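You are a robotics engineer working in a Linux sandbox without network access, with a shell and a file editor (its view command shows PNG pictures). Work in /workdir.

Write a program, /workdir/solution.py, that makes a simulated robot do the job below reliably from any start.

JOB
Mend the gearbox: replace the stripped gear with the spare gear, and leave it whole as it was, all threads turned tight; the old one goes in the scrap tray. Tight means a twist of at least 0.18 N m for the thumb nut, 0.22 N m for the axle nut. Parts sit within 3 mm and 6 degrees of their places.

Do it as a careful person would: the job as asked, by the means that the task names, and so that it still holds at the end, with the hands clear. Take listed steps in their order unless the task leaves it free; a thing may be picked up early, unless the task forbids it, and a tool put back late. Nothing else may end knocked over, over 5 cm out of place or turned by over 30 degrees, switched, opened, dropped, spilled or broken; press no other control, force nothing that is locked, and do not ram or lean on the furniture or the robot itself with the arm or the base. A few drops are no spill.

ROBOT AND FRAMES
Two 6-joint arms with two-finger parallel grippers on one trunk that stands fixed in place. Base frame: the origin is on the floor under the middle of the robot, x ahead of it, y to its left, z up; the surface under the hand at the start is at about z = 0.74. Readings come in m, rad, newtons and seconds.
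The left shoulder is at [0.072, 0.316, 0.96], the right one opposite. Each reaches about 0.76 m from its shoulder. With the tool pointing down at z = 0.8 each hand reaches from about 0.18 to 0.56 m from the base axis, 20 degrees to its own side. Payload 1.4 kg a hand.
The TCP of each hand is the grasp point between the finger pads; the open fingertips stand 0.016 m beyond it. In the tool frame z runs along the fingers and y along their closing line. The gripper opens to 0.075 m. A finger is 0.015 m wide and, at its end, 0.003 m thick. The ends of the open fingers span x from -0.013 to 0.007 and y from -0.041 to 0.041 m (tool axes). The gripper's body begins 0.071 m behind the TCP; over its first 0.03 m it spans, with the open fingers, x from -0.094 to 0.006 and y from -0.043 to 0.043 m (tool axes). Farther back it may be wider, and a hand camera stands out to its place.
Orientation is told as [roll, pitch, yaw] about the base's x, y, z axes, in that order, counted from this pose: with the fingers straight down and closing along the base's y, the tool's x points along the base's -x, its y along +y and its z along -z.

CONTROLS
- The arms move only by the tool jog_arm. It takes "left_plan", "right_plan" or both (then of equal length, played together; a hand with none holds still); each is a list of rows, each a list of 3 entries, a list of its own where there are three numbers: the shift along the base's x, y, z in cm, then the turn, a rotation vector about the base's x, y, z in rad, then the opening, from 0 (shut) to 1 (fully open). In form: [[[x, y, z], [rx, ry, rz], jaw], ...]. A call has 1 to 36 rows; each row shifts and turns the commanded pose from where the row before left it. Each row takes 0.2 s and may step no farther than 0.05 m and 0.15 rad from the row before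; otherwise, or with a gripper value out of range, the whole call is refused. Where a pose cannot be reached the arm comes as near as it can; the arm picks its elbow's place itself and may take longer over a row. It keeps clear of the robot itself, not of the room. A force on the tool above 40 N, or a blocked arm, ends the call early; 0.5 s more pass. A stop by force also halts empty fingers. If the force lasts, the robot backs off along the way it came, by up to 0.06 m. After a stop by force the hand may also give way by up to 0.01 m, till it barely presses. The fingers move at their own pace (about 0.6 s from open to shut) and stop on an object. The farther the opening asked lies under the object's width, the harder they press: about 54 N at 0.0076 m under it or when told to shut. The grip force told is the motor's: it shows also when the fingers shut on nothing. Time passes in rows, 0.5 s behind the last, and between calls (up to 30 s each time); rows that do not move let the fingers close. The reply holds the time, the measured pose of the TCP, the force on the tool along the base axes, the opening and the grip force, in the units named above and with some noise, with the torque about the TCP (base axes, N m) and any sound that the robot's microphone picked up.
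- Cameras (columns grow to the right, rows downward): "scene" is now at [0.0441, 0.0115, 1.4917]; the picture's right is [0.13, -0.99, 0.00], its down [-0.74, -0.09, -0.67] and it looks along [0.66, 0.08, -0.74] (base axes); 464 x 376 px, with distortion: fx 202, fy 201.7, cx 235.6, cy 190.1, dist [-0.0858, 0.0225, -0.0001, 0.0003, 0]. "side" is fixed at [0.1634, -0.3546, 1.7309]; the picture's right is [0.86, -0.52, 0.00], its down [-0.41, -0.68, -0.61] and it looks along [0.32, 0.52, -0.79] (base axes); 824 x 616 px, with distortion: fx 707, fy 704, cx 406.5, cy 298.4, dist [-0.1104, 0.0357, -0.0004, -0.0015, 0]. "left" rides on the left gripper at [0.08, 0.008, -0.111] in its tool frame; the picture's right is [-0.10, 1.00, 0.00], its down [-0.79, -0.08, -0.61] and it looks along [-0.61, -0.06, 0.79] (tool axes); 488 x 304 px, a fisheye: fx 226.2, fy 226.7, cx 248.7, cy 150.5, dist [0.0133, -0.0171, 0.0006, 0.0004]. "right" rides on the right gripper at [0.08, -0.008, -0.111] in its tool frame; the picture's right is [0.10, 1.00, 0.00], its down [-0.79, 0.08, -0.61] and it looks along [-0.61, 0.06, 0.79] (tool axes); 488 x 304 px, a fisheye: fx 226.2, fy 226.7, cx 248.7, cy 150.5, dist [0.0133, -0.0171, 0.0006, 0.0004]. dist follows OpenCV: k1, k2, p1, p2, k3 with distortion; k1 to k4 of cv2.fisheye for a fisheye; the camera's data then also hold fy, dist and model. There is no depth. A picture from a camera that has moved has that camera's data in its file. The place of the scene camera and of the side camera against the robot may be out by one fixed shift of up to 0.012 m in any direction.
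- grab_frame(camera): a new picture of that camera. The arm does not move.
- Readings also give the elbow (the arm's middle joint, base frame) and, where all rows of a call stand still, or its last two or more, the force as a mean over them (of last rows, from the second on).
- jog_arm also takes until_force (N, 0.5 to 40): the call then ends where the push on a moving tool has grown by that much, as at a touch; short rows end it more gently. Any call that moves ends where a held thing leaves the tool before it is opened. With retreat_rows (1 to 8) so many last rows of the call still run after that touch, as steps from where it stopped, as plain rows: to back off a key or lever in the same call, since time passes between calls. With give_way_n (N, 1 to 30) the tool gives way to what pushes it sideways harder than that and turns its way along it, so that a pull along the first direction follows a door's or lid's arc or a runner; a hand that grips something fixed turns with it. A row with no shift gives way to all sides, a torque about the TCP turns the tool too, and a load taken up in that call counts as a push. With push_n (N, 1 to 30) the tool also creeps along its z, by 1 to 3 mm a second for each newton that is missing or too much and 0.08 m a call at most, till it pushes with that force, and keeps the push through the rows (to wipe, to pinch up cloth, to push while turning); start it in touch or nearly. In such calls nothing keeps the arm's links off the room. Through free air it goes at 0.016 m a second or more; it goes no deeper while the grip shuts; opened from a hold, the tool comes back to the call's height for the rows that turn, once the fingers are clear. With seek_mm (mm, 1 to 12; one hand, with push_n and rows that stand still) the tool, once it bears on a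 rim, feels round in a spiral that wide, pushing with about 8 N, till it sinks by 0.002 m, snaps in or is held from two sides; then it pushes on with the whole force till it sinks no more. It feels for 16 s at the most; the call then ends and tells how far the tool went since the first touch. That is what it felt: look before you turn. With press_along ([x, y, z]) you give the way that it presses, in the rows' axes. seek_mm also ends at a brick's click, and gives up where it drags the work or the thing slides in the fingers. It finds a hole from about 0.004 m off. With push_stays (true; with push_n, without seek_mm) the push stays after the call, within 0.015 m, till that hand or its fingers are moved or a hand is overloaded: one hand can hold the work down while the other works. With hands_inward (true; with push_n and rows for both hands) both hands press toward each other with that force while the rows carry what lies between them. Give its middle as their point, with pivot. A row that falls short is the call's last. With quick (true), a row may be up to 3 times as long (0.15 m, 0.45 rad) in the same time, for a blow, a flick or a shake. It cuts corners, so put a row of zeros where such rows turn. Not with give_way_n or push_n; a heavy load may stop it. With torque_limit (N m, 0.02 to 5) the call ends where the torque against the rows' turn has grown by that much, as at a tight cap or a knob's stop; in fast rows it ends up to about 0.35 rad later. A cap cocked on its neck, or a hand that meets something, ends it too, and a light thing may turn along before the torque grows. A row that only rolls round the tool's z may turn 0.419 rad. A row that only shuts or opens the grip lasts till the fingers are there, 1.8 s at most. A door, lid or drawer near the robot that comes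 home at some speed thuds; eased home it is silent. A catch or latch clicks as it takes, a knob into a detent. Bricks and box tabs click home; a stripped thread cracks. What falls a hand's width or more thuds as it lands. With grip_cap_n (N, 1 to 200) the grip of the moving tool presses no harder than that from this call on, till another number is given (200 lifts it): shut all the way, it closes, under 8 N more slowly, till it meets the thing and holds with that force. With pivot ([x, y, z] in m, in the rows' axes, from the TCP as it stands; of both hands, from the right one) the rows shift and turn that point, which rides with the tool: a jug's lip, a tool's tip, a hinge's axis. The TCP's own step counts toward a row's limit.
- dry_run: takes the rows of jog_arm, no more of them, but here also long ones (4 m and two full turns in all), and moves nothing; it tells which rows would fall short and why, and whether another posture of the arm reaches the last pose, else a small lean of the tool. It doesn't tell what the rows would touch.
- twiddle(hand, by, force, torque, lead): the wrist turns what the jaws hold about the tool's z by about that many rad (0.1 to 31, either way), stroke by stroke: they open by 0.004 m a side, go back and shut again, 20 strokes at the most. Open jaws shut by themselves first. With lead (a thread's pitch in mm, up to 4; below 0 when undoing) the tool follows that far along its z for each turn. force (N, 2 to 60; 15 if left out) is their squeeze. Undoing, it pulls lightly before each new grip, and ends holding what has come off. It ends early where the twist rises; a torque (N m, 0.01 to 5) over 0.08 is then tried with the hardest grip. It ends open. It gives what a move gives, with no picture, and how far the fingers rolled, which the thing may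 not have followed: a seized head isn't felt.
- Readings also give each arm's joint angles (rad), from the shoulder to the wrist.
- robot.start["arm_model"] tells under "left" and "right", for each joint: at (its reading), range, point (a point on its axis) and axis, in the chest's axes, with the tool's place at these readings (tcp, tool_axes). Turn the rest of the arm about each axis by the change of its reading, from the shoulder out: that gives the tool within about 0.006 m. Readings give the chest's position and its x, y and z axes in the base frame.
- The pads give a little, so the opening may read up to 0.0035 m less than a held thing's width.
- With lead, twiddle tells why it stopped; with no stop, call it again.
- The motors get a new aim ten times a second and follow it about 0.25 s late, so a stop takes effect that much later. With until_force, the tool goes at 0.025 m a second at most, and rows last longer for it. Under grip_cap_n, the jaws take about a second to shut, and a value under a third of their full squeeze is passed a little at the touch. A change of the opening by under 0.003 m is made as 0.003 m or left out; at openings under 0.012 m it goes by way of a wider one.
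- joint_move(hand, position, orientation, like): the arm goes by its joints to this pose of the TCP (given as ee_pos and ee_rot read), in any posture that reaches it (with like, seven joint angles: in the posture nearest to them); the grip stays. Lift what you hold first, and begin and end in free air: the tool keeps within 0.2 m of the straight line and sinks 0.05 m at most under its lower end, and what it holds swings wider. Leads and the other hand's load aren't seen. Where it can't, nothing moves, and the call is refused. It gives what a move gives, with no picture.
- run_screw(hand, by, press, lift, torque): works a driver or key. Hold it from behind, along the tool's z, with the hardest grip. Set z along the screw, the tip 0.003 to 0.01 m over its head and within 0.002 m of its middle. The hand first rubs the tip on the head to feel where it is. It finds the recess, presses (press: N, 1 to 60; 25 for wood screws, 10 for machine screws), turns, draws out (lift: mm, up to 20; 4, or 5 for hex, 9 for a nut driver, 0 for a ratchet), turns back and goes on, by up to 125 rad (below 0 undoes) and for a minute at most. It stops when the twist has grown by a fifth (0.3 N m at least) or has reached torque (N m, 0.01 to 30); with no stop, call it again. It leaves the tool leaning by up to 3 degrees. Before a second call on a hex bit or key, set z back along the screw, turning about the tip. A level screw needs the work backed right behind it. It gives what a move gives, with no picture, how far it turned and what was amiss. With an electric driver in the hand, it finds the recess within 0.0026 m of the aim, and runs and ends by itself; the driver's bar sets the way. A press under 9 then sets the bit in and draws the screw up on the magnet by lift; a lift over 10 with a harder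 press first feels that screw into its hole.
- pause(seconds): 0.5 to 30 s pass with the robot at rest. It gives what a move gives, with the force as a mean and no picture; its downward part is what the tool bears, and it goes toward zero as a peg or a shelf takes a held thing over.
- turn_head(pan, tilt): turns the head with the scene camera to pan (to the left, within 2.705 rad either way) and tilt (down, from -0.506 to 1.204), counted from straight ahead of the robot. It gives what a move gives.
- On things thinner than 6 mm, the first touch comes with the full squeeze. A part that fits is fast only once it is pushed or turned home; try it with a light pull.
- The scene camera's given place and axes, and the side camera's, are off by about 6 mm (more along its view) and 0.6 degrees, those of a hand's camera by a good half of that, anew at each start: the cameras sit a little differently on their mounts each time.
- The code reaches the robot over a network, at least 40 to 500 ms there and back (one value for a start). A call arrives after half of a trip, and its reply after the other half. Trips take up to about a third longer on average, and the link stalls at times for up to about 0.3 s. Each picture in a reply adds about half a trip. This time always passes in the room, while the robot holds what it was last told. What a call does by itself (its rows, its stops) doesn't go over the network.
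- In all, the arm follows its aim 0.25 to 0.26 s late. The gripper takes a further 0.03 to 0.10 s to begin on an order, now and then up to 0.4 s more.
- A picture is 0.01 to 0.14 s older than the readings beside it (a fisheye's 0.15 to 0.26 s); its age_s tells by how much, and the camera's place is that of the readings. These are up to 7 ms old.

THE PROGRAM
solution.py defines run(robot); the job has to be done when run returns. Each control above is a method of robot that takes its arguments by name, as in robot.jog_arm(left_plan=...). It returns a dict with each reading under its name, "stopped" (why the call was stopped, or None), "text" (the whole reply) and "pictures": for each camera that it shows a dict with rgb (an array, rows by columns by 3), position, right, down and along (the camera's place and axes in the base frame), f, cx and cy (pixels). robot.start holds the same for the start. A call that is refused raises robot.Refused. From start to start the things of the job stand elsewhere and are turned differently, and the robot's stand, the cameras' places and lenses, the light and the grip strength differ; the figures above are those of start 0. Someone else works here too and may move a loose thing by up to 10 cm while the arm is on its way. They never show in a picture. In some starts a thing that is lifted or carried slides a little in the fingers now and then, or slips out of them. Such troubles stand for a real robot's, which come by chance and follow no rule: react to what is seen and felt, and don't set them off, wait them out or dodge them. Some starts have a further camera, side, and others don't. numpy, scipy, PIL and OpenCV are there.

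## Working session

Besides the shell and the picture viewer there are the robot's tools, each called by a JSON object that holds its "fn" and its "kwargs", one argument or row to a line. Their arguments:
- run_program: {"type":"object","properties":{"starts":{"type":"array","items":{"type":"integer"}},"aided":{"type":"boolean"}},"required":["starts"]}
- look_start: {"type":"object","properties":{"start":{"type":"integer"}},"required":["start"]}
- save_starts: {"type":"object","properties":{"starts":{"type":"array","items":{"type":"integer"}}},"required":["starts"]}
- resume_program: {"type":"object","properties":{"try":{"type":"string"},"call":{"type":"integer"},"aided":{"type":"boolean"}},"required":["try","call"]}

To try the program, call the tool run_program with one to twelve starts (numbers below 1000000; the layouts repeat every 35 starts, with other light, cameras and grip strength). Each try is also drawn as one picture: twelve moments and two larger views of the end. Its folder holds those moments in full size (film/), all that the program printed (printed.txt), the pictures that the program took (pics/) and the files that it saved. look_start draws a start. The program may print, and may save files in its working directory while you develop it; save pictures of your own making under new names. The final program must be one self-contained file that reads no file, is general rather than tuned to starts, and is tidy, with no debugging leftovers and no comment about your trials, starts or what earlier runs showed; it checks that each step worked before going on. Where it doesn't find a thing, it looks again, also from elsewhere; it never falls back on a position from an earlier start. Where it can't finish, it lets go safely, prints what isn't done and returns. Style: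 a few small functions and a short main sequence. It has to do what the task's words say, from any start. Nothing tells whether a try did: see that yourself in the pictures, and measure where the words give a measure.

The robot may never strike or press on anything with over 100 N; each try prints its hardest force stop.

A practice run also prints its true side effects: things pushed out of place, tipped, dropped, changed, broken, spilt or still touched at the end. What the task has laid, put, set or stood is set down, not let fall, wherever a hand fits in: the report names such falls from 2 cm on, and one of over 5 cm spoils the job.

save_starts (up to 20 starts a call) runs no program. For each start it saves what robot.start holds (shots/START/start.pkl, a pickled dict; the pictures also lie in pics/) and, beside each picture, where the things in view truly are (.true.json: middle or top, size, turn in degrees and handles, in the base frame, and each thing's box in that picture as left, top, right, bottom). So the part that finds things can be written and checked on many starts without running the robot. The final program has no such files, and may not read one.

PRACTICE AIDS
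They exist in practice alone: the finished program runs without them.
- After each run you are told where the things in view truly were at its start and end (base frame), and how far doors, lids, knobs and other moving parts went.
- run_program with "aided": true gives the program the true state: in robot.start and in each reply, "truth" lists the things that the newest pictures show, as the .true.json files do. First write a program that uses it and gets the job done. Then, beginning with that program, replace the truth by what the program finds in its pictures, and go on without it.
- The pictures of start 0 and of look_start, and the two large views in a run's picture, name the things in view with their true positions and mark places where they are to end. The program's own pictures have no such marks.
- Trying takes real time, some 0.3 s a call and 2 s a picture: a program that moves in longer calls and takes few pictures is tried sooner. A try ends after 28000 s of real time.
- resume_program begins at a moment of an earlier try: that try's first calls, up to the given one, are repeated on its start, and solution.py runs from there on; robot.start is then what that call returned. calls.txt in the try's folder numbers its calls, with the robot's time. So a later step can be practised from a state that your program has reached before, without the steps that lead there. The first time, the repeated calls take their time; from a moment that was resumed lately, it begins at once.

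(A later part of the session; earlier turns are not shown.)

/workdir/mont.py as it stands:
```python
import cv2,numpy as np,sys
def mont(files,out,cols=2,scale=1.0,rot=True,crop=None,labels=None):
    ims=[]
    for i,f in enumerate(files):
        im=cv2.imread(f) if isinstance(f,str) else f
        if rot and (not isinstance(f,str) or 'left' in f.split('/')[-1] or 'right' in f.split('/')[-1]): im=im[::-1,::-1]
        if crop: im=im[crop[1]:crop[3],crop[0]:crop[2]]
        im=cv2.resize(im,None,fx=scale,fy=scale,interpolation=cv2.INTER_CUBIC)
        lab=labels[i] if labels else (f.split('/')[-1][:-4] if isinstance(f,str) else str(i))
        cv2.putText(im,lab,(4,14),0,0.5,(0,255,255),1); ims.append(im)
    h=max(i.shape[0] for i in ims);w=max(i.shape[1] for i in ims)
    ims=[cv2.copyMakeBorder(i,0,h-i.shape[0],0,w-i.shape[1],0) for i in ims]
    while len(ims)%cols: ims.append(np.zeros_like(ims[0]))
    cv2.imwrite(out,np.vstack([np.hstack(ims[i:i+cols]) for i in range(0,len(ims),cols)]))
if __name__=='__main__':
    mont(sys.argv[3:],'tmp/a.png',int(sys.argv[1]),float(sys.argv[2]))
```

```bash
cd /workdir && cat seg.sh tmp/sect.sh; ./seg.sh 034_start131 480 600 200 | cut -c1-220 | head -120
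```

```text
#!/bin/bash
# seg.sh run from to [width]
awk -v a=$2 -v b=$3 '{ if ($1 ~ /^[0-9]+$/) n=$1+0; if (n>=a && n<=b) print }' $(ls runs/$1*/trace.txt runs/$1*/printed.txt 2>/dev/null | tail -1) | sed -e 's/array(//g; s/np.float64//g; s/stops so far: [0-9]*//; s/  */ /g; s/\[ /[/g' | cut -c1-${4:-210}
#!/bin/bash
# sect.sh run 'step part' [grep pattern] [width]
awk "/>> $2/,/checkpoint $2/" runs/$1*/trace.txt | grep -E "${3:-.}" | sed -e 's/array(//g; s/np.float64//g; s/  */ /g; s/\[ /[/g; s/stops so far: [0-9]*//' | cut -c1-${4:-190}
480 t1117 move l tcp [38.9 -82. 212.6] yaw 86 miss [8.9 -2. -7.4] F [-6.1 1.9 -2.7] w 75.0 
482 t1118 fit l err [9.6 -5.3 -0.7 22.6 50.2 -15.2] box 0.74 
484 t1125 move l tcp [-118.4 -150.6 220.2] yaw -29 miss [1.6 -0.6 0.2] F [3.2 -1.8 0.9] w 75.0 
486 t1125 fit l err [13. 3.1 -1.8 14.4 58.8 -15.7] box 0.75 
488 t1128 move l tcp [-178.9 -100.8 224.4] yaw 0 miss [1.1 -0.8 4.4] F [2.9 -1.6 0.9] w 75.0 
490 t1129 fit l err [9.7 2.5 -0.3 13.3 52.5 -20.5] box 0.67 
492 t1133 move l tcp [-152.3 49.5 217.6] yaw 46 miss [-2.3 -0.5 -2.4] F [-2.2 -0.7 -1.4] w 75.0 
494 t1134 fit l err [12.4 -6.5 -0.3 16.1 58.6 -21.1] box 0.74 
496 t1141 move l tcp [40.9 78.9 221. ] yaw -86 miss [10.9 -1.1 1. ] F [-4.9 -0.4 -3. ] w 75.0 
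498 t1142 fit l err [8.7 -7.9 -1.9 10.2 50.7 -18.9] box 0.78 
500 t1146 move l tcp [-172.4 80.3 222.6] yaw -92 miss [-2.4 0.3 2.6] F [2.3 -0.3 1. ] w 75.0 
502 t1147 fit l err [10.3 -8.9 -0.3 14.2 48.9 -21. ] box 0.7 
>> inspect stripped gear
510 t1159 move l tcp [-147.3 -187.8 104.3] yaw 2 miss [-0.7 -0. -0.7] F [-1.6 2.1 -0.6] w 75.0 
511 t1161 move l tcp [-145.4 -188.8 84.9] yaw 2 miss [1.2 -1.1 0. ] F [-0.4 0.4 1.7] w 75.0 
513 t1161 fit l err [10.4 1.3 -1.7 20.4 58.4 -15.8] box 0.71 
514 t1164 move l tcp [-140.8 -176.4 105.6] yaw 3 miss [-1.4 1.7 0.6] F [0.2 -0.4 -0.6] w 75.0 
515 t1168 move l tcp [-139.7 -177.9 104.4] yaw -78 miss [-0.1 0.8 -0.6] F [2.2 -1.6 -0.3] w 75.0 
516 t1170 move l tcp [-138. -177.6 85. ] yaw -78 miss [1.6 1.1 0.1] F [-0.5 -0.4 1.1] w 75.0 
518 t1171 fit l err [11. 5.6 -1. 7.6 60.9 -23.7] box 0.72 
<< inspect True cpu 6.1 [369.4 61.2 740. ] up [0. 0. 100.] yaw 9 [([370., 66., 754.]), -98.0, 0)]
520 t1178 move l tcp [-136.4 -175.5 105.4] yaw -78 miss [0. 0.4 0.4] F [0.1 0.6 -2. ] w 75.0 
521 t1184 move l tcp [-208.6 71.2 213.1] yaw -0 miss [-0.9 0.5 3.1] F [1.9 -1.1 -0.2] w 75.0 
523 t1190 move r tcp [-143.9 -189.7 102. ] yaw 46 miss [-1.2 -1.1 -3. ] F [-1.7 -1.3 0.5] w 48.0 
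524 t1193 move r tcp [-142.6 -190.5 66.2] yaw 45 miss [0.1 -1.9 -1. ] F [0.4 0.2 1.5] w 48.0 
526 t1193 fit r err [-3. 1. 0.4 2.1 -12. 8. ] box None 
526 t1193 fit r err [-12.2 15.3 5.2 0. -75.9 -29.8] box None 
526 t1193 fit r err [-12.2 15.3 5.2 -0. -76. -29.8] box None 
526 t1193 fit r err [-12.1 15.2 5.5 -0.3 -75.2 -29.7] box None stripped gear 93/0.51 ([371.1, 62.9]), 10) [([370., 66., 754.]), -98.0, 0)]
526 t1193 fit r err [-12. 15.2 5.6 -0.3 -74.8 -29.6] box None stripped gear 93/0.51 ([371.3, 63. ]), 10) [([370., 66., 754.]), -98.0, 0)]
<< sight True cpu 1.5
<< hover_over right [366.9 58.5 772.2] yaw 46 lean 52 w 27 True cpu 1.7
527 t1199 move r tcp [-141.5 -187.2 30.4] yaw 46 miss [-0.7 -0.4 -1.8] F [-1.8 -0.9 1.7] w 48.0 
528 t1200 grip 0 w 27.4 tcp [-140.3 -186.2 31.5] yaw 46 
529 t1202 move r at [372.6 65.2 765.5] miss [1.2 2.1 0.4] F [-0.5 -1.2 -1.8] w 27.4 
530 t1208 move r at [724. -190.4 772.5] miss [-2.9 -1.6 -16.4] F [3.1 0.7 -0.8] w 27.4 
532 t1209 fit r err [-12. 15.2 5.6 -0.3 -74.8 -29.6] box None stripped gear 93/0.51 hand [21.4 0.2 23.8] [-788.4 -8.9] at [715.2 -191. 753.3] [([738., -192., 824.]), -150.0, 4)]
 hold stripped gear 73/0.22 [21.4 0.2 23.8] [-788.4 -8.9] at [715.2 -191. 753.3] -43 [([738., -192., 824.]), -150.0, 4)]
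533 t1209 fit r err [-12. 15.2 5.6 -0.3 -74.8 -29.6] box None stripped gear 73/0.22 hand [21.4 0.2 23.8] [-788.4 -8.9] at [715.2 -191. 753.3] [([727., -194., 805.]), -151.0, 1)]
533 t1209 fit r err [-14.7 17.6 4.6 -9.2 -71.1 -21.2] box None tray 215/0.05 stripped gear 73/0.22 hand [21.4 0.2 23.8] [-788.4 -8.9] at [711.8 -190.1 752.2] ([728.8, -189.3]), 100) [([722., -186., 74
533 t1209 fit r err [-13.9 16. 4.5 -4.8 -72.1 -24.7] box None tray 218/0.05 stripped gear 73/0.22 hand [21.4 0.2 23.8] [-788.4 -8.9] at [712.8 -191.1 752.1] ([729.4, -189.3]), 99) [([722., -186., 744.
533 t1209 fit r err [-11.8 17.8 17.6 14.1 -52.5 -78.1] box None tray 163/0.42 stripped gear 73/0.22 hand [21.4 0.2 23.8] [-788.4 -8.9] at [709.3 -191.2 762.4] ([603.3, -203.8]), 7) [([722., -186., 744
533 t1209 fit r err [-10.8 15.1 4.2 -7. -88.7 -27.3] box None tray 175/0.02 stripped gear 73/0.22 hand [21.4 0.2 23.8] [-788.4 -8.9] at [719.1 -191.4 753.7] ([602.5, -203.7]), 7) [([722., -186., 744.]
<< sight False 
>> withdraw
>> free_hands
>> park
<< free_spot [439. 39.4 742.4] up [7. 5. 100.] yaw 6 cpu 1.0
543 t1223 move r at [707.5 -192.1 749.8] miss [-4.3 -1.3 -12.5] F [-0.5 0. -1.7] w 27.4 
544 t1229 move r at [438. 36.2 783.2] miss [-1.7 -3.3 0.7] F [-1.8 -1.9 -0.5] w 27.3 
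546 t1229 fit r err [-15.6 11.6 1.5 -4.6 -59.6 -33.2] box None stripped gear 73/0.22 hand [21.4 0.2 23.8] [-788.4 -8.9] at [426.9 19.9 767.4] [([431., 28., 787.]), -102.0, 3)]
546 t1229 fit r err [-16.1 11.6 1.6 -4.3 -59.5 -34.1] box None stripped gear 73/0.22 hand [21.4 0.2 23.8] [-788.4 -8.9] at [426.5 19.4 767.5] [([431., 28., 787.]), -102.0, 3)]
546 t1229 fit r err [-16.1 11.6 1.6 -4.4 -59.5 -34.1] box None stripped gear 73/0.22 hand [21.4 0.2 23.8] [-788.4 -8.9] at [426.5 19.4 767.5] [([431., 28., 787.]), -102.0, 3)]
 hold stripped gear 103/0.49 [18.9 0.5 23.8] [-803.2 40.2] at [428. 21.3 769.3] 3 [([431., 28., 787.]), -102.0, 3)]
<< is_bare False 
<< free_spot [358.8 60.6 743.3] up [12. -3. 99.] yaw -74 cpu 1.1
548 t1237 move r at [357.9 61. 783.7] miss [-0.9 0.4 0.5] F [-2.2 -5.4 -0.4] w 27.4 
550 t1238 fit r err [-18.1 14.1 3.9 -12.6 -56.2 -16.3] box None stripped gear 103/0.49 hand [18.9 0.5 23.8] [-803.2 40.2] at [357.1 60.3 787.5] [([366., 79., 799.]), -178.0, 2)]
550 t1238 fit r err [-5. 16.8 2.1 -28.6 -86.8 -15.5] box None stripped gear 103/0.49 hand [18.9 0.5 23.8] [-803.2 40.2] at [366.2 76.8 787.2] [([366., 79., 799.]), -178.0, 2)]
550 t1238 fit r err [-5.1 16.8 2.1 -28.9 -86.9 -15. ] box None stripped gear 103/0.49 hand [18.9 0.5 23.8] [-803.2 40.2] at [366.3 76.7 787.2] [([366., 79., 799.]), -178.0, 2)]
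 hold stripped gear 95/0.23 [18.9 0.5 23.8] [-803.2 40.2] at [366.2 76.8 787.2] -73 [([366., 79., 799.]), -178.0, 2)]
<< is_bare True 
551 t1243 move r at [360.4 61.8 742.3] miss [1.4 1.1 3. ] F [-0.6 2.5 4.7] w 27.4 
553 t1245 grip 45 w 45.4 at [360. 62.1 742.8] 
554 t1247 move r tcp [-152.3 -181.9 58.5] yaw -36 miss [-0.4 -0.8 -2.3] F [-0.3 -0.5 -1.4] w 45.4 
<< set_down True 
555 t1249 move r tcp [-152.4 -182. 102.9] yaw -36 miss [-0.1 -0.1 -2.1] F [0.3 -0.4 -1.9] w 45.4 
556 t1255 move r tcp [-206.6 -564.5 208.4] yaw 0 miss [1.1 -3.2 -1.6] F [-4. 0.1 -1.2] w 45.4 
<< is_in_tray False cpu 5.3 [360.4 61.8 740. ] up [0. 0. 100.] yaw -75 [([360., 65., 754.]), -179.0, 0)]
Trouble: the stripped gear is not in the tray.
>> free_hands
>> scrap stripped gear
>> withdraw
>> free_hands
<< is_in_tray False [360.4 61.8 740. ] up [0. 0. 100.] yaw -75 [([360., 65., 754.]), -179.0, 0)]
>> upright_poses tray
>> fetch stripped gear
>> stray_poses stripped gear
>> inspect stripped gear
565 t1266 move l tcp [-157.6 -183.2 103.8] yaw 2 miss [-1.6 0.8 -1.2] F [-1.7 1.8 -0.2] w 75.0 
566 t1268 move l tcp [-155.4 -184.1 80.3] yaw 2 miss [0.6 -0.1 -0.5] F [-0.1 0.3 1.1] w 75.0 
568 t1268 fit l err [11. 3.8 -1.7 18.4 58.8 -14.8] box 0.73 
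569 t1270 move l tcp [-154. -182.9 104.9] yaw 2 miss [0.9 1.3 -0.1] F [-0.4 -1.1 -1.6] w 75.0 
570 t1275 move l tcp [-149.9 -174.9 104.7] yaw -78 miss [-1. 0.2 -0.3] F [1.9 -1.9 -1.5] w 75.0 
571 t1277 move l tcp [-147.3 -174.5 80.9] yaw -78 miss [1.7 0.5 0.1] F [-0.1 -0.4 1.2] w 75.0 
573 t1278 fit l err [10.3 5. -1.3 10.6 59.1 -26.6] box 0.72 
<< inspect True cpu 5.8 [359.1 60.3 740. ] up [0. 0. 100.] yaw 0 [([360., 65., 754.]), -179.0, 0)]
574 t1285 move l tcp [-148.5 -173.3 105.4] yaw -79 miss [-0.6 1.1 0.4] F [0.4 0. -1.4] w 48.0 
575 t1288 move l tcp [-150.4 -185. 104. ] yaw -36 miss [-1.8 0. -1. ] F [-1.7 1.4 0.5] w 48.0 
576 t1290 move l tcp [-149. -185.9 66.8] yaw -36 miss [-0.4 -0.9 -0.2] F [0. -0.5 2.4] w 48.0 
578 t1291 fit l err [12.2 4.5 -1.1 9. 63.4 -20.7] box 0.74 
578 t1291 fit l err [12.2 4.3 -1.4 10.1 63.2 -20.6] box 0.74 stripped gear 127/0.42 ([360.7, 59.6]), 1) [([360., 65., 754.]), -179.0, 0)]
578 t1291 fit l err [12.2 4.3 -1.3 10. 63.4 -20.7] box 0.74 stripped gear 127/0.42 ([360.7, 59.6]), 1) [([360., 65., 754.]), -179.0, 0)]
<< sight True 
<< hover_over left [360.7 59.6 772. ] yaw -35 lean -0 w 27 True 
579 t1295 move l tcp [-147. -186. 32.] yaw -35 miss [0. -0.3 0. ] F [-0.3 -0.1 2. ] w 48.0 
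580 t1296 grip 0 w 27.1 tcp [-146.8 -185.7 31.5] yaw -35 
581 t1298 move l at [359.1 60.4 764.5] miss [-1.4 0.6 -0.5] F [0.3 -0.2 -1.9] w 27.1 
582 t1300 move l at [357.9 60.5 787.6] miss [-1.1 -0.1 -0.7] F [0.3 -0.1 -2.6] w 27.1 
583 t1303 move l at [445.7 -15.5 789.7] miss [-0.3 -0.5 0.7] F [-3.4 3.1 -0.8] w 27.1 
585 t1304 fit l err [12.2 4.3 -1.3 10. 63.4 -20.7] box None stripped gear 127/0.42 hand [0.2 0. 31.5] [-1.1 -1.2] at [446.1 -14.3 788.9] [([444., -6., 801.]), 139.0, 1)]
 hold stripped gear 100/0.55 [0.8 -0.1 31.5] [-7.2 4.4] at [445.9 -13.8 788.9] -41 [([444., -6., 801.]), 139.0, 1)]
586 t1304 fit l err [12.2 4.3 -1.3 10. 63.4 -20.7] box None stripped gear 100/0.55 hand [0.8 -0.1 31.5] [-7.2 4.4] at [445.9 -13.8 788.9] [([444., -6., 801.]), 139.0, 1)]
586 t1304 fit l err [12.6 2.4 -1.6 24.7 66.1 -18.7] box None tray 207/0.60 stripped gear 100/0.55 hand [0.8 -0.1 31.5] [-7.2 4.4] at [446.5 -12.8 789.2] ([444.9, -16.6]), 98) [([442., -10., 744.]), -8
586 t1304 fit l err [12.7 1.9 -1.5 24.5 66.4 -20.2] box None tray 207/0.60 stripped gear 100/0.55 hand [0.8 -0.1 31.5] [-7.2 4.4] at [446.2 -13.2 789.2] ([444.6, -17.1]), 97) [([442., -10., 744.]), -8
<< sight True 
587 t1308 move l at [441.1 -11.2 745.4] miss [-3. 5.1 5.4] F [2.5 -2.3 8. ] w 27.1 
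589 t1310 grip 45 w 45.1 at [441.1 -9.6 746.4] 
590 t1313 move l tcp [-65.7 -255.5 66.2] yaw -80 miss [0.3 0.8 0.4] F [0.2 -0.8 -1.1] w 45.1 
<< set_down True 
>> withdraw
>> free_hands
593 t1316 move l tcp [-65.7 -255. 107.2] yaw -80 miss [-0.5 1.1 2.2] F [-4.4 3.5 -0.5] w 45.1 
594 t1322 move l tcp [-203.3 71. 211.1] yaw -0 miss [4.4 0.3 1.1] F [2.6 -0.2 0. ] w 45.1 
<< is_in_tray True [441.1 -11.2 740. ] up [0. 0. 100.] yaw -43 [([440., -3., 758.]), 138.0, 0)]
checkpoint scrap stripped gear 596
 real time 08:46:37 ('stripped gear', [441.1, -11.2, 740. ]), [([440., -3., 758.]), 138.0, 0)])
>> note_turn pinion
597 t1326 move l tcp [-41.6 -40.3 199.2] yaw 0 miss [-1.6 -0.3 -0.8] F [-2.4 1.6 -0.8] w 75.0 
599 t1327 fit l err [12. -2.4 -2. 15.2 55. -15.7] box 0.73 
```

```bash
cd /workdir && cat tmp/joints.py tmp/reply.py; python3 tmp/joints.py 034_start131 527 546 | cut -c1-230; python3 tmp/reply.py 034_start131 530 531 543 | cut -c1-300 | head -70
```

```text
"""joints.py run a b: readings of calls a..b"""
import sys,pickle,glob,numpy as np
log,_=pickle.load(open(glob.glob(f'/workdir/runs/{sys.argv[1]}*/log.pkl')[0],'rb'))
for e in map(pickle.loads,log):
    if int(sys.argv[2])<=e[0]<=int(sys.argv[3]):
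        s='right' if 'right_plan' in e[2] or e[2].get('hand')=='right' or e[2].get('camera')=='right' else 'left';r=e[3]
        rows=e[2].get(s+'_plan')
        print(e[0],e[1],s[0],len(rows) if rows else '',np.sum([x[0] for x in rows],0).round(1) if rows else e[2].get('position',e[2].get('camera','')),r.get('time_s'),r.get(s+'_ee_pos',''),r.get(s+'_ee_rot',''),r.get(s+'_joint angles',''),r.get(s+'_wrist_force',''),(r.get('stopped') or '')[:60])
"""reply.py run n... prints the replies' texts"""
import sys,pickle,glob
log,_=pickle.load(open(glob.glob(f'/workdir/runs/{sys.argv[1]}*/log.pkl')[0],'rb'))
for e in map(pickle.loads,log):
    if str(e[0]) in sys.argv[2:]: print('---',e[0],e[1],len(e[2].get('left_plan',e[2].get('right_plan',[]))));print('\n'.join(l[:600] for l in e[3]['text'].split('\n') if not l.startswith(('chest','head')) and (not l.startswith('right') or 'right_plan' in e[2])))
527 jog_arm r 16 [ 1.7  0.  -5.1] 1198.8 [0.3754, 0.0508, 0.7564] [-0.009, -0.831, 0.834] [0.843, 0.691, 0.0, 2.122, -0.501, 1.588, 0.007] [-1.8, -0.9, 1.7] 
528 jog_arm r 2 [0. 0. 0.] 1199.9 [0.3766, 0.0518, 0.7575] [-0.016, -0.834, 0.843] [0.843, 0.691, 0.0, 2.117, -0.501, 1.587, 0.0] [-2.4, -0.9, 1.0] 
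529 jog_arm r 7 [0.5 0.4 4.8] 1201.9 [0.3778, 0.054, 0.7829] [-0.019, -0.838, 0.845] [0.846, 0.614, 0.0, 2.108, -0.419, 1.592, 0.002] [-0.5, -1.2, -1.8] 
530 jog_arm r 26 [ 34.  -26.6  -0.4] 1207.8 [0.7232, -0.2015, 0.7909] [-0.038, -0.803, -0.063] [0.19, 1.422, 0.0, 0.421, 0.518, 1.789, 0.178] [3.1, 0.7, -0.8] 
531 joint_move r  [0.7232, -0.2015, 0.7909] 1208.6 [0.7154, -0.2022, 0.7724] [-0.052, -0.761, -0.051] [0.19, 1.452, 0.0, 0.414, 0.539, 1.789, 0.178] [3.8, 1.5, -0.9] 
532 grab_frame r  right None     
533 grab_frame r  right None     
534 grab_frame l  scene None     
535 turn_head l   1212.4 [0.3005, 0.3082, 0.9512] [-0.005, -0.073, 0.021] [-0.035, -0.012, 0.0, 1.943, 1.14, 1.566, -0.014] [-0.4, -0.1, 0.2] 
536 grab_frame l  scene None     
537 turn_head l   1215.3 [0.3005, 0.3082, 0.9512] [-0.005, -0.073, 0.021] [-0.035, -0.012, 0.0, 1.943, 1.14, 1.566, -0.014] [0.2, 0.5, -0.2] 
538 grab_frame l  scene None     
539 turn_head l   1218.0 [0.3005, 0.3082, 0.9512] [-0.005, -0.073, 0.021] [-0.035, -0.012, 0.0, 1.943, 1.14, 1.566, -0.014] [0.4, -0.4, 0.5] 
540 grab_frame l  scene None     
541 joint_move l  [0.3005, 0.3081, 0.9511] 1220.0 [0.3006, 0.308, 0.9512] [-0.005, -0.073, 0.021] [-0.035, -0.012, 0.0, 1.943, 1.14, 1.566, -0.014] [0.2, -0.6, 0.7] 
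542 joint_move r  [0.7154, -0.2022, 0.7724] 1220.8 [0.713, -0.2023, 0.7664] [-0.058, -0.751, -0.047] [0.192, 1.459, 0.0, 0.417, 0.539, 1.789, 0.178] [-1.4, -0.7, -0.7] 
543 jog_arm r 5 [-0.1 -0.2  2.6] 1223.4 [0.7084, -0.2038, 0.7694] [-0.04, -0.728, -0.066] [0.187, 1.44, 0.0, 0.433, 0.565, 1.778, 0.192] [-0.5, 0.0, -1.7] 
544 jog_arm r 23 [-26.9  24.1   2. ] 1228.6 [0.443, 0.0248, 0.8018] [-0.014, -0.764, 0.77] [0.696, 0.641, 0.0, 1.888, -0.15, 1.532, -0.054] [-1.8, -1.9, -0.5] 
545 joint_move r  [0.443, 0.0248, 0.8018] 1229.4 [0.4346, 0.0166, 0.7922] [-0.012, -0.733, 0.768] [0.695, 0.641, 0.0, 1.918, -0.148, 1.534, -0.054] [-2.9, -1.6, -1.2] 
546 grab_frame r  right None     
--- 530 jog_arm 26
time_s: 1207.8
left_ee_pos: [0.3005, 0.3082, 0.9512]
left_ee_rot: [-0.005, -0.073, 0.021]
left_wrist_force: [0.5, 0.4, 0.6]
left_mean force: [0.14, 0.12, 0.04]
left_torque: [0.02, 0.01, -0.02]
left_width: 0.075
left_gripper_force: 0.1
left_joint angles: [-0.035, -0.012, 0.0, 1.943, 1.14, 1.566, -0.014]
left_elbow: [0.077, 0.3008, 1.224]
right_ee_pos: [0.7232, -0.2015, 0.7909]
right_ee_rot: [-0.038, -0.803, -0.063]
right_wrist_force: [3.1, 0.7, -0.8]
right_mean force: [-3.32, -0.48, 0.12]
right_torque: [-0.01, 0.01, 0.06]
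right_width: 0.0274
right_gripper_force: 57.5
right_joint angles: [0.19, 1.422, 0.0, 0.421, 0.518, 1.789, 0.178]
right_elbow: [0.336, -0.2471, 0.999]
right joints allow a turn about the tool's z of: [1.745, -2.269]
--- 531 joint_move 0
time_s: 1208.6
left_ee_pos: [0.3005, 0.3082, 0.9512]
left_ee_rot: [-0.005, -0.073, 0.021]
left_wrist_force: [0.3, 0.4, 0.0]
left_torque: [-0.02, -0.03, 0.01]
left_width: 0.075
left_gripper_force: 0.0
left_joint angles: [-0.035, -0.012, 0.0, 1.943, 1.14, 1.566, -0.014]
left_elbow: [0.077, 0.3008, 1.224]
--- 543 jog_arm 5
time_s: 1223.4
left_ee_pos: [0.3006, 0.308, 0.9512]
left_ee_rot: [-0.005, -0.073, 0.021]
left_wrist_force: [-0.7, 0.2, -0.5]
left_mean force: [-0.03, -0.09, -0.04]
left_torque: [0.02, 0.0, 0.0]
left_width: 0.075
left_gripper_force: 0.1
left_joint angles: [-0.035, -0.012, 0.0, 1.943, 1.14, 1.566, -0.014]
left_elbow: [0.077, 0.3008, 1.224]
right_ee_pos: [0.7084, -0.2038, 0.7694]
right_ee_rot: [-0.04, -0.728, -0.066]
right_wrist_force: [-0.5, 0.0, -1.7]
right_mean force: [-0.22, 0.19, -1.64]
right_torque: [-0.04, -0.04, -0.03]
right_width: 0.0274
right_gripper_force: 57.4
right_joint angles: [0.187, 1.44, 0.0, 0.433, 0.565, 1.778, 0.192]
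right_elbow: [0.337, -0.248, 0.994]
right joints allow a turn about the tool's z of: [1.745, -2.269]
```

```bash
cd /workdir && ls runs/034_start131 runs/034_start131/film | head -40; ls runs/034_start131/pics | grep -E "^(53[0-9]|54[0-9])" | head -30; cat ov.py | head -40
```

```text
runs/034_start131:
calls.txt
film
film.png
log.pkl
pics
printed.txt
solution.py
state_1087.pkl
state_1112.pkl
state_113.pkl
state_1205.pkl
state_129.pkl
state_1302.pkl
state_146.pkl
state_227.pkl
state_29.pkl
state_404.pkl
state_423.pkl
state_441.pkl
state_596.pkl
state_647.pkl
state_681.pkl
state_712.pkl
state_983.pkl
trace.txt

runs/034_start131/film:
00_0s.png
01_110s.png
02_309s.png
03_602s.png
04_1025s.png
05_1134s.png
06_1215s.png
07_1323s.png
08_1630s.png
09_1905s.png
10_2349s.png
11_2815s.png
531_left.json
531_left.png
532_scene.json
532_scene.png
535_left.json
535_left.png
536_scene.json
536_scene.png
539_left.json
539_left.png
540_scene.json
540_scene.png
543_left.json
543_left.png
544_scene.json
544_scene.png
547_left.json
547_left.png
548_scene.json
548_scene.png
"""python3 ov.py run scale cols tags|numbers [crop] -> tmp/a.png pictures with the model's edges"""
import sys,pickle;sys.path.insert(0,'/workdir/src')
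from bench import *
import glob,importlib.util
spec=importlib.util.spec_from_file_location('mont','/workdir/mont.py');M=importlib.util.module_from_spec(spec);spec.loader.exec_module(M)
class Fake:
    def __init__(s,pic): s.pic=dict(pic,rgb=cv2.imdecode(pic['rgb'],1)[...,::-1]) if pic['rgb'].ndim<3 else pic
    def grab_frame(s,camera): return {'pictures':{camera:s.pic}}
def view_of(r):
    a=Arm.__new__(Arm);a.robot=Fake(r['pic']);a.side=r['side'];a.mount=r['mount'];a.width=r['width']
    a.__class__=type('A',(Arm,),{'tool':r['tool']});return a.view()
def parts_of(r):
    P=make_parts()
    for k,T in r['poses'].items(): P[k].T=T
    return P
def overlay(view,parts,scale=2,crop=None,dots=True):
    im=(255*np.clip(view.rgb[...,::-1]/235,0,1)**.7).astype(np.uint8);im=cv2.resize(im,None,fx=scale,fy=scale,interpolation=cv2.INTER_CUBIC)
    if dots:
        fr=cv2.resize(view.free,None,fx=scale,fy=scale,interpolation=cv2.INTER_NEAREST);im[cv2.morphologyEx(fr,cv2.MORPH_GRADIENT,np.ones((2,2)))>0]=(255,0,255)
        X,n,sides,weight,_=visible_edges(view,parts,[])
        if len(X):
            w,t=match(*find_edges(view,X,n,sides,2),np.zeros(len(X)),.6)
            for p,ww in zip(view.project(X),w): cv2.circle(im,tuple(np.round(((p+.5)*scale-.5)*16).astype(int)),12,(0,255,0) if ww>.5 else (0,0,255) if ww<.2 else (0,160,255),-1,cv2.LINE_AA,4)
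    if crop: im=im[int(crop[1]*scale):int(crop[3]*scale),int(crop[0]*scale):int(crop[2]*scale)]
    return im
if __name__=='__main__':
    log,views=pickle.load(open(glob.glob(f'runs/{sys.argv[1]}*/log.pkl')[0],'rb'))
    sel=sys.argv[4].split(',');views=[r for r in views if r['tag'] in sel or str(r['n']) in sel or sel==['all'] or any('-' in s and s[0].isdigit() and int(s.split('-')[0])<=r['n']<=int(s.split('-')[1]) for s in sel)]
    crop=(134,30,364,240) if 'crop' in sys.argv else None
    M.mont([overlay(view_of(r),[p for p in parts_of(r).values() if p.T is not None],float(sys.argv[2]),crop,'plain' not in sys.argv) for r in views],'tmp/a.png',int(sys.argv[3]),1,labels=[f"{r['n']} {r['tag']}" for r in views])
```

View /workdir/runs/034_start131/film/06_1215s.png

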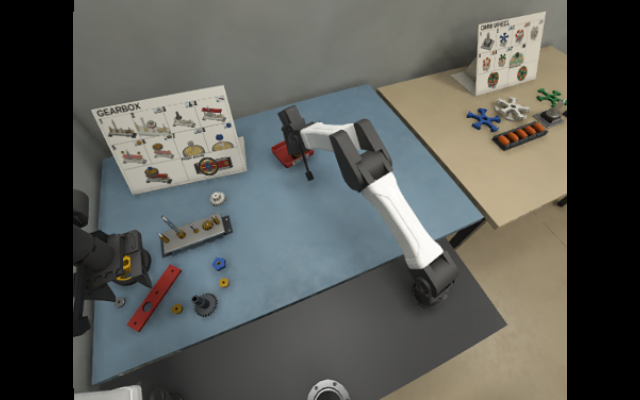

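```bash
cd /workdir && grep -n "right" runs/034_start131/calls.txt | grep -E "grab_frame" | head; ls runs/034_start131/pics | grep right; ./seg.sh 034_start131 440 480 200 | grep -vE "^[0-9]+ t[0-9]+ fit l" | head -50
```

```text
000_right.json
000_right.png
005_right.json
005_right.png
579_right.json
579_right.png
585_right.json
585_right.png
586_right.json
586_right.png
599_right.json
599_right.png
603_right.json
603_right.png
440 t1039 grip 43 w 42.6 at [279.8 222.1 741.3] 
441 t1041 move l tcp [-223.9 -22.6 75.4] yaw 8 miss [1.8 0.1 1.3] F [1.4 0. -1.6] w 42.6 
<< set_down True 
checkpoint put_aside output gear 441
 real time 08:42:53 ('output gear', [279.8, 221.5, 740. ]), [([280., 226., 779.]), -171.0, 0)])
>> scrap stripped gear
442 t1043 move l tcp [-223.9 -22.4 107.3] yaw 9 miss [-0. 0.2 2.3] F [0.6 0.2 -1.5] w 47.5 
443 t1048 move l tcp [1.6 -39.9 169.2] yaw -54 miss [1.8 3. 0.5] F [-3.4 -0.7 -0.6] w 47.5 
444 t1051 move l tcp [2.2 -44. 90.4] yaw -54 miss [2.4 -1.1 1.4] F [-0.7 0.6 1.6] w 47.5 
447 t1054 move l tcp [2. -42.7 65.1] yaw -54 miss [2.2 0.2 1.1] F [-0.6 -0.3 1.1] w 47.5 
448 t1056 nudge [-2.2 -0.2] tcp [-1.3 -43.5 66.3] yaw -54
449 t1057 move l tcp [1. -43.5 66. ] yaw -54 miss [1.2 -0.6 2. ] F [-0.7 0.2 0.4] w 47.5 
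450 t1058 grip 0 w 27.1 tcp [1.3 -43.8 66. ] yaw -54 
>> lift_off
451 t1061 move l off [-0.8 0.4 40.2 2.2 11.2 0.8] miss [-1. -0.1 -4.8] F [0.4 -0.9 -2.1] w 27.1 
452 t1063 move l off [-2.2 1.3 50. 1.8 11.6 1.4] miss [-2.4 0.8 -3. ] F [0. -0.5 -3.1] w 27.1 
>> upright_poses tray
>> park
<< free_spot [420. 80.2 740.1] up [0. 0. 100.] yaw -96 
453 t1067 move l off [6.9 -1.8 134.8 -10.4 -48. -3.2] miss [7. -2.7 -5.4] F [4.4 -0.4 0. ] w 27.1 
455 t1071 move l tcp [-83.3 -167.1 78.3] yaw -60 miss [3.5 -0.7 1.4] F [0.5 0.9 0.5] w 0.0 
Trouble: the stripped gear left the fingers.
>> free_hands
457 t1073 grip 40 w 40.0 tcp [-83. -166.6 78.4] yaw -60 
>> scrap stripped gear
>> withdraw
>> free_hands
461 t1078 move l tcp [-84.2 -165.8 103.8] yaw -60 miss [-1.2 0.8 -1.2] F [0.4 -0.3 -1.7] w 40.0 
462 t1082 move l tcp [-207.3 70.4 212.3] yaw -0 miss [0.4 -0.3 2.3] F [2.3 -0.6 1.5] w 40.0 
<< is_in_tray False [423.5 79.5 740. ] up [0. -0. 100.] yaw -96 [([440., 92., 754.]), -96.0, 0)]
>> upright_poses tray
>> fetch stripped gear
>> stray_poses stripped gear
>> inspect stripped gear
465 t1089 move l tcp [-94.3 -168.1 105.4] yaw 9 miss [-1.3 -0.7 0.4] F [-1.1 1.9 -0.4] w 75.0 
466 t1091 move l tcp [-93.1 -167.7 80.7] yaw 9 miss [-0.1 -0.3 -0.1] F [0.4 -0.3 0.7] w 75.0 
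469 t1094 move l tcp [-92. -162.3 105.1] yaw 9 miss [-0.9 0.7 0.1] F [-0.2 1. -2.3] w 75.0 
470 t1098 move l tcp [-88.9 -155.8 103.6] yaw -71 miss [-1.8 1.8 -1.4] F [1.7 -1.3 -0.5] w 75.0 
471 t1100 move l tcp [-85.7 -157.1 81.7] yaw -71 miss [1.3 0.5 0.9] F [0.1 -0.6 0.3] w 75.0 
<< inspect False cpu 3.5 None [([370., 66., 754.]), -98.0, 0)]
475 t1106 move l tcp [-84.9 -155.2 104. ] yaw -71 miss [-0.7 1.4 -1. ] F [0.1 0.2 -1.3] w 75.0 
476 t1111 move l tcp [-20.7 -0.7 219.5] yaw 0 miss [-0.7 -0.7 -0.5] F [-4.8 0.2 -2. ] w 75.0 
480 t1117 move l tcp [38.9 -82. 212.6] yaw 86 miss [8.9 -2. -7.4] F [-6.1 1.9 -2.7] w 75.0 
```

```bash
cd /workdir && python3 -c "
import cv2,numpy as np
a=cv2.imread('runs/034_start131/film/06_1215s.png')[90:200,250:380];a=cv2.resize(a,None,fx=4,fy=4,interpolation=cv2.INTER_CUBIC)
b=[cv2.imread(f'runs/034_start131/pics/{n}_right.png')[::-1,::-1] for n in (579,585,586,599)]
g=np.vstack([np.hstack(b[:2]),np.hstack(b[2:])])
a=cv2.copyMakeBorder(a,0,g.shape[0]-a.shape[0],0,0,0)
cv2.imwrite('tmp/a.png',np.hstack([a,g]))"; cat runs/034_start131/pics/586_right.json | head -c 900
```

```text
{"position": [0.5801, -0.1974, 0.7995], "right": [0.0169, 0.9943, -0.1049], "down": [0.1522, 0.1011, 0.9832], "along": [0.9882, -0.0326, -0.1496], "f": 226.2, "cx": 248.7, "cy": 150.5, "fy": 226.7, "dist": [0.0133, -0.0171, 0.0006, 0.0004], "model": "fisheye", "age_s": 0.179}
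```

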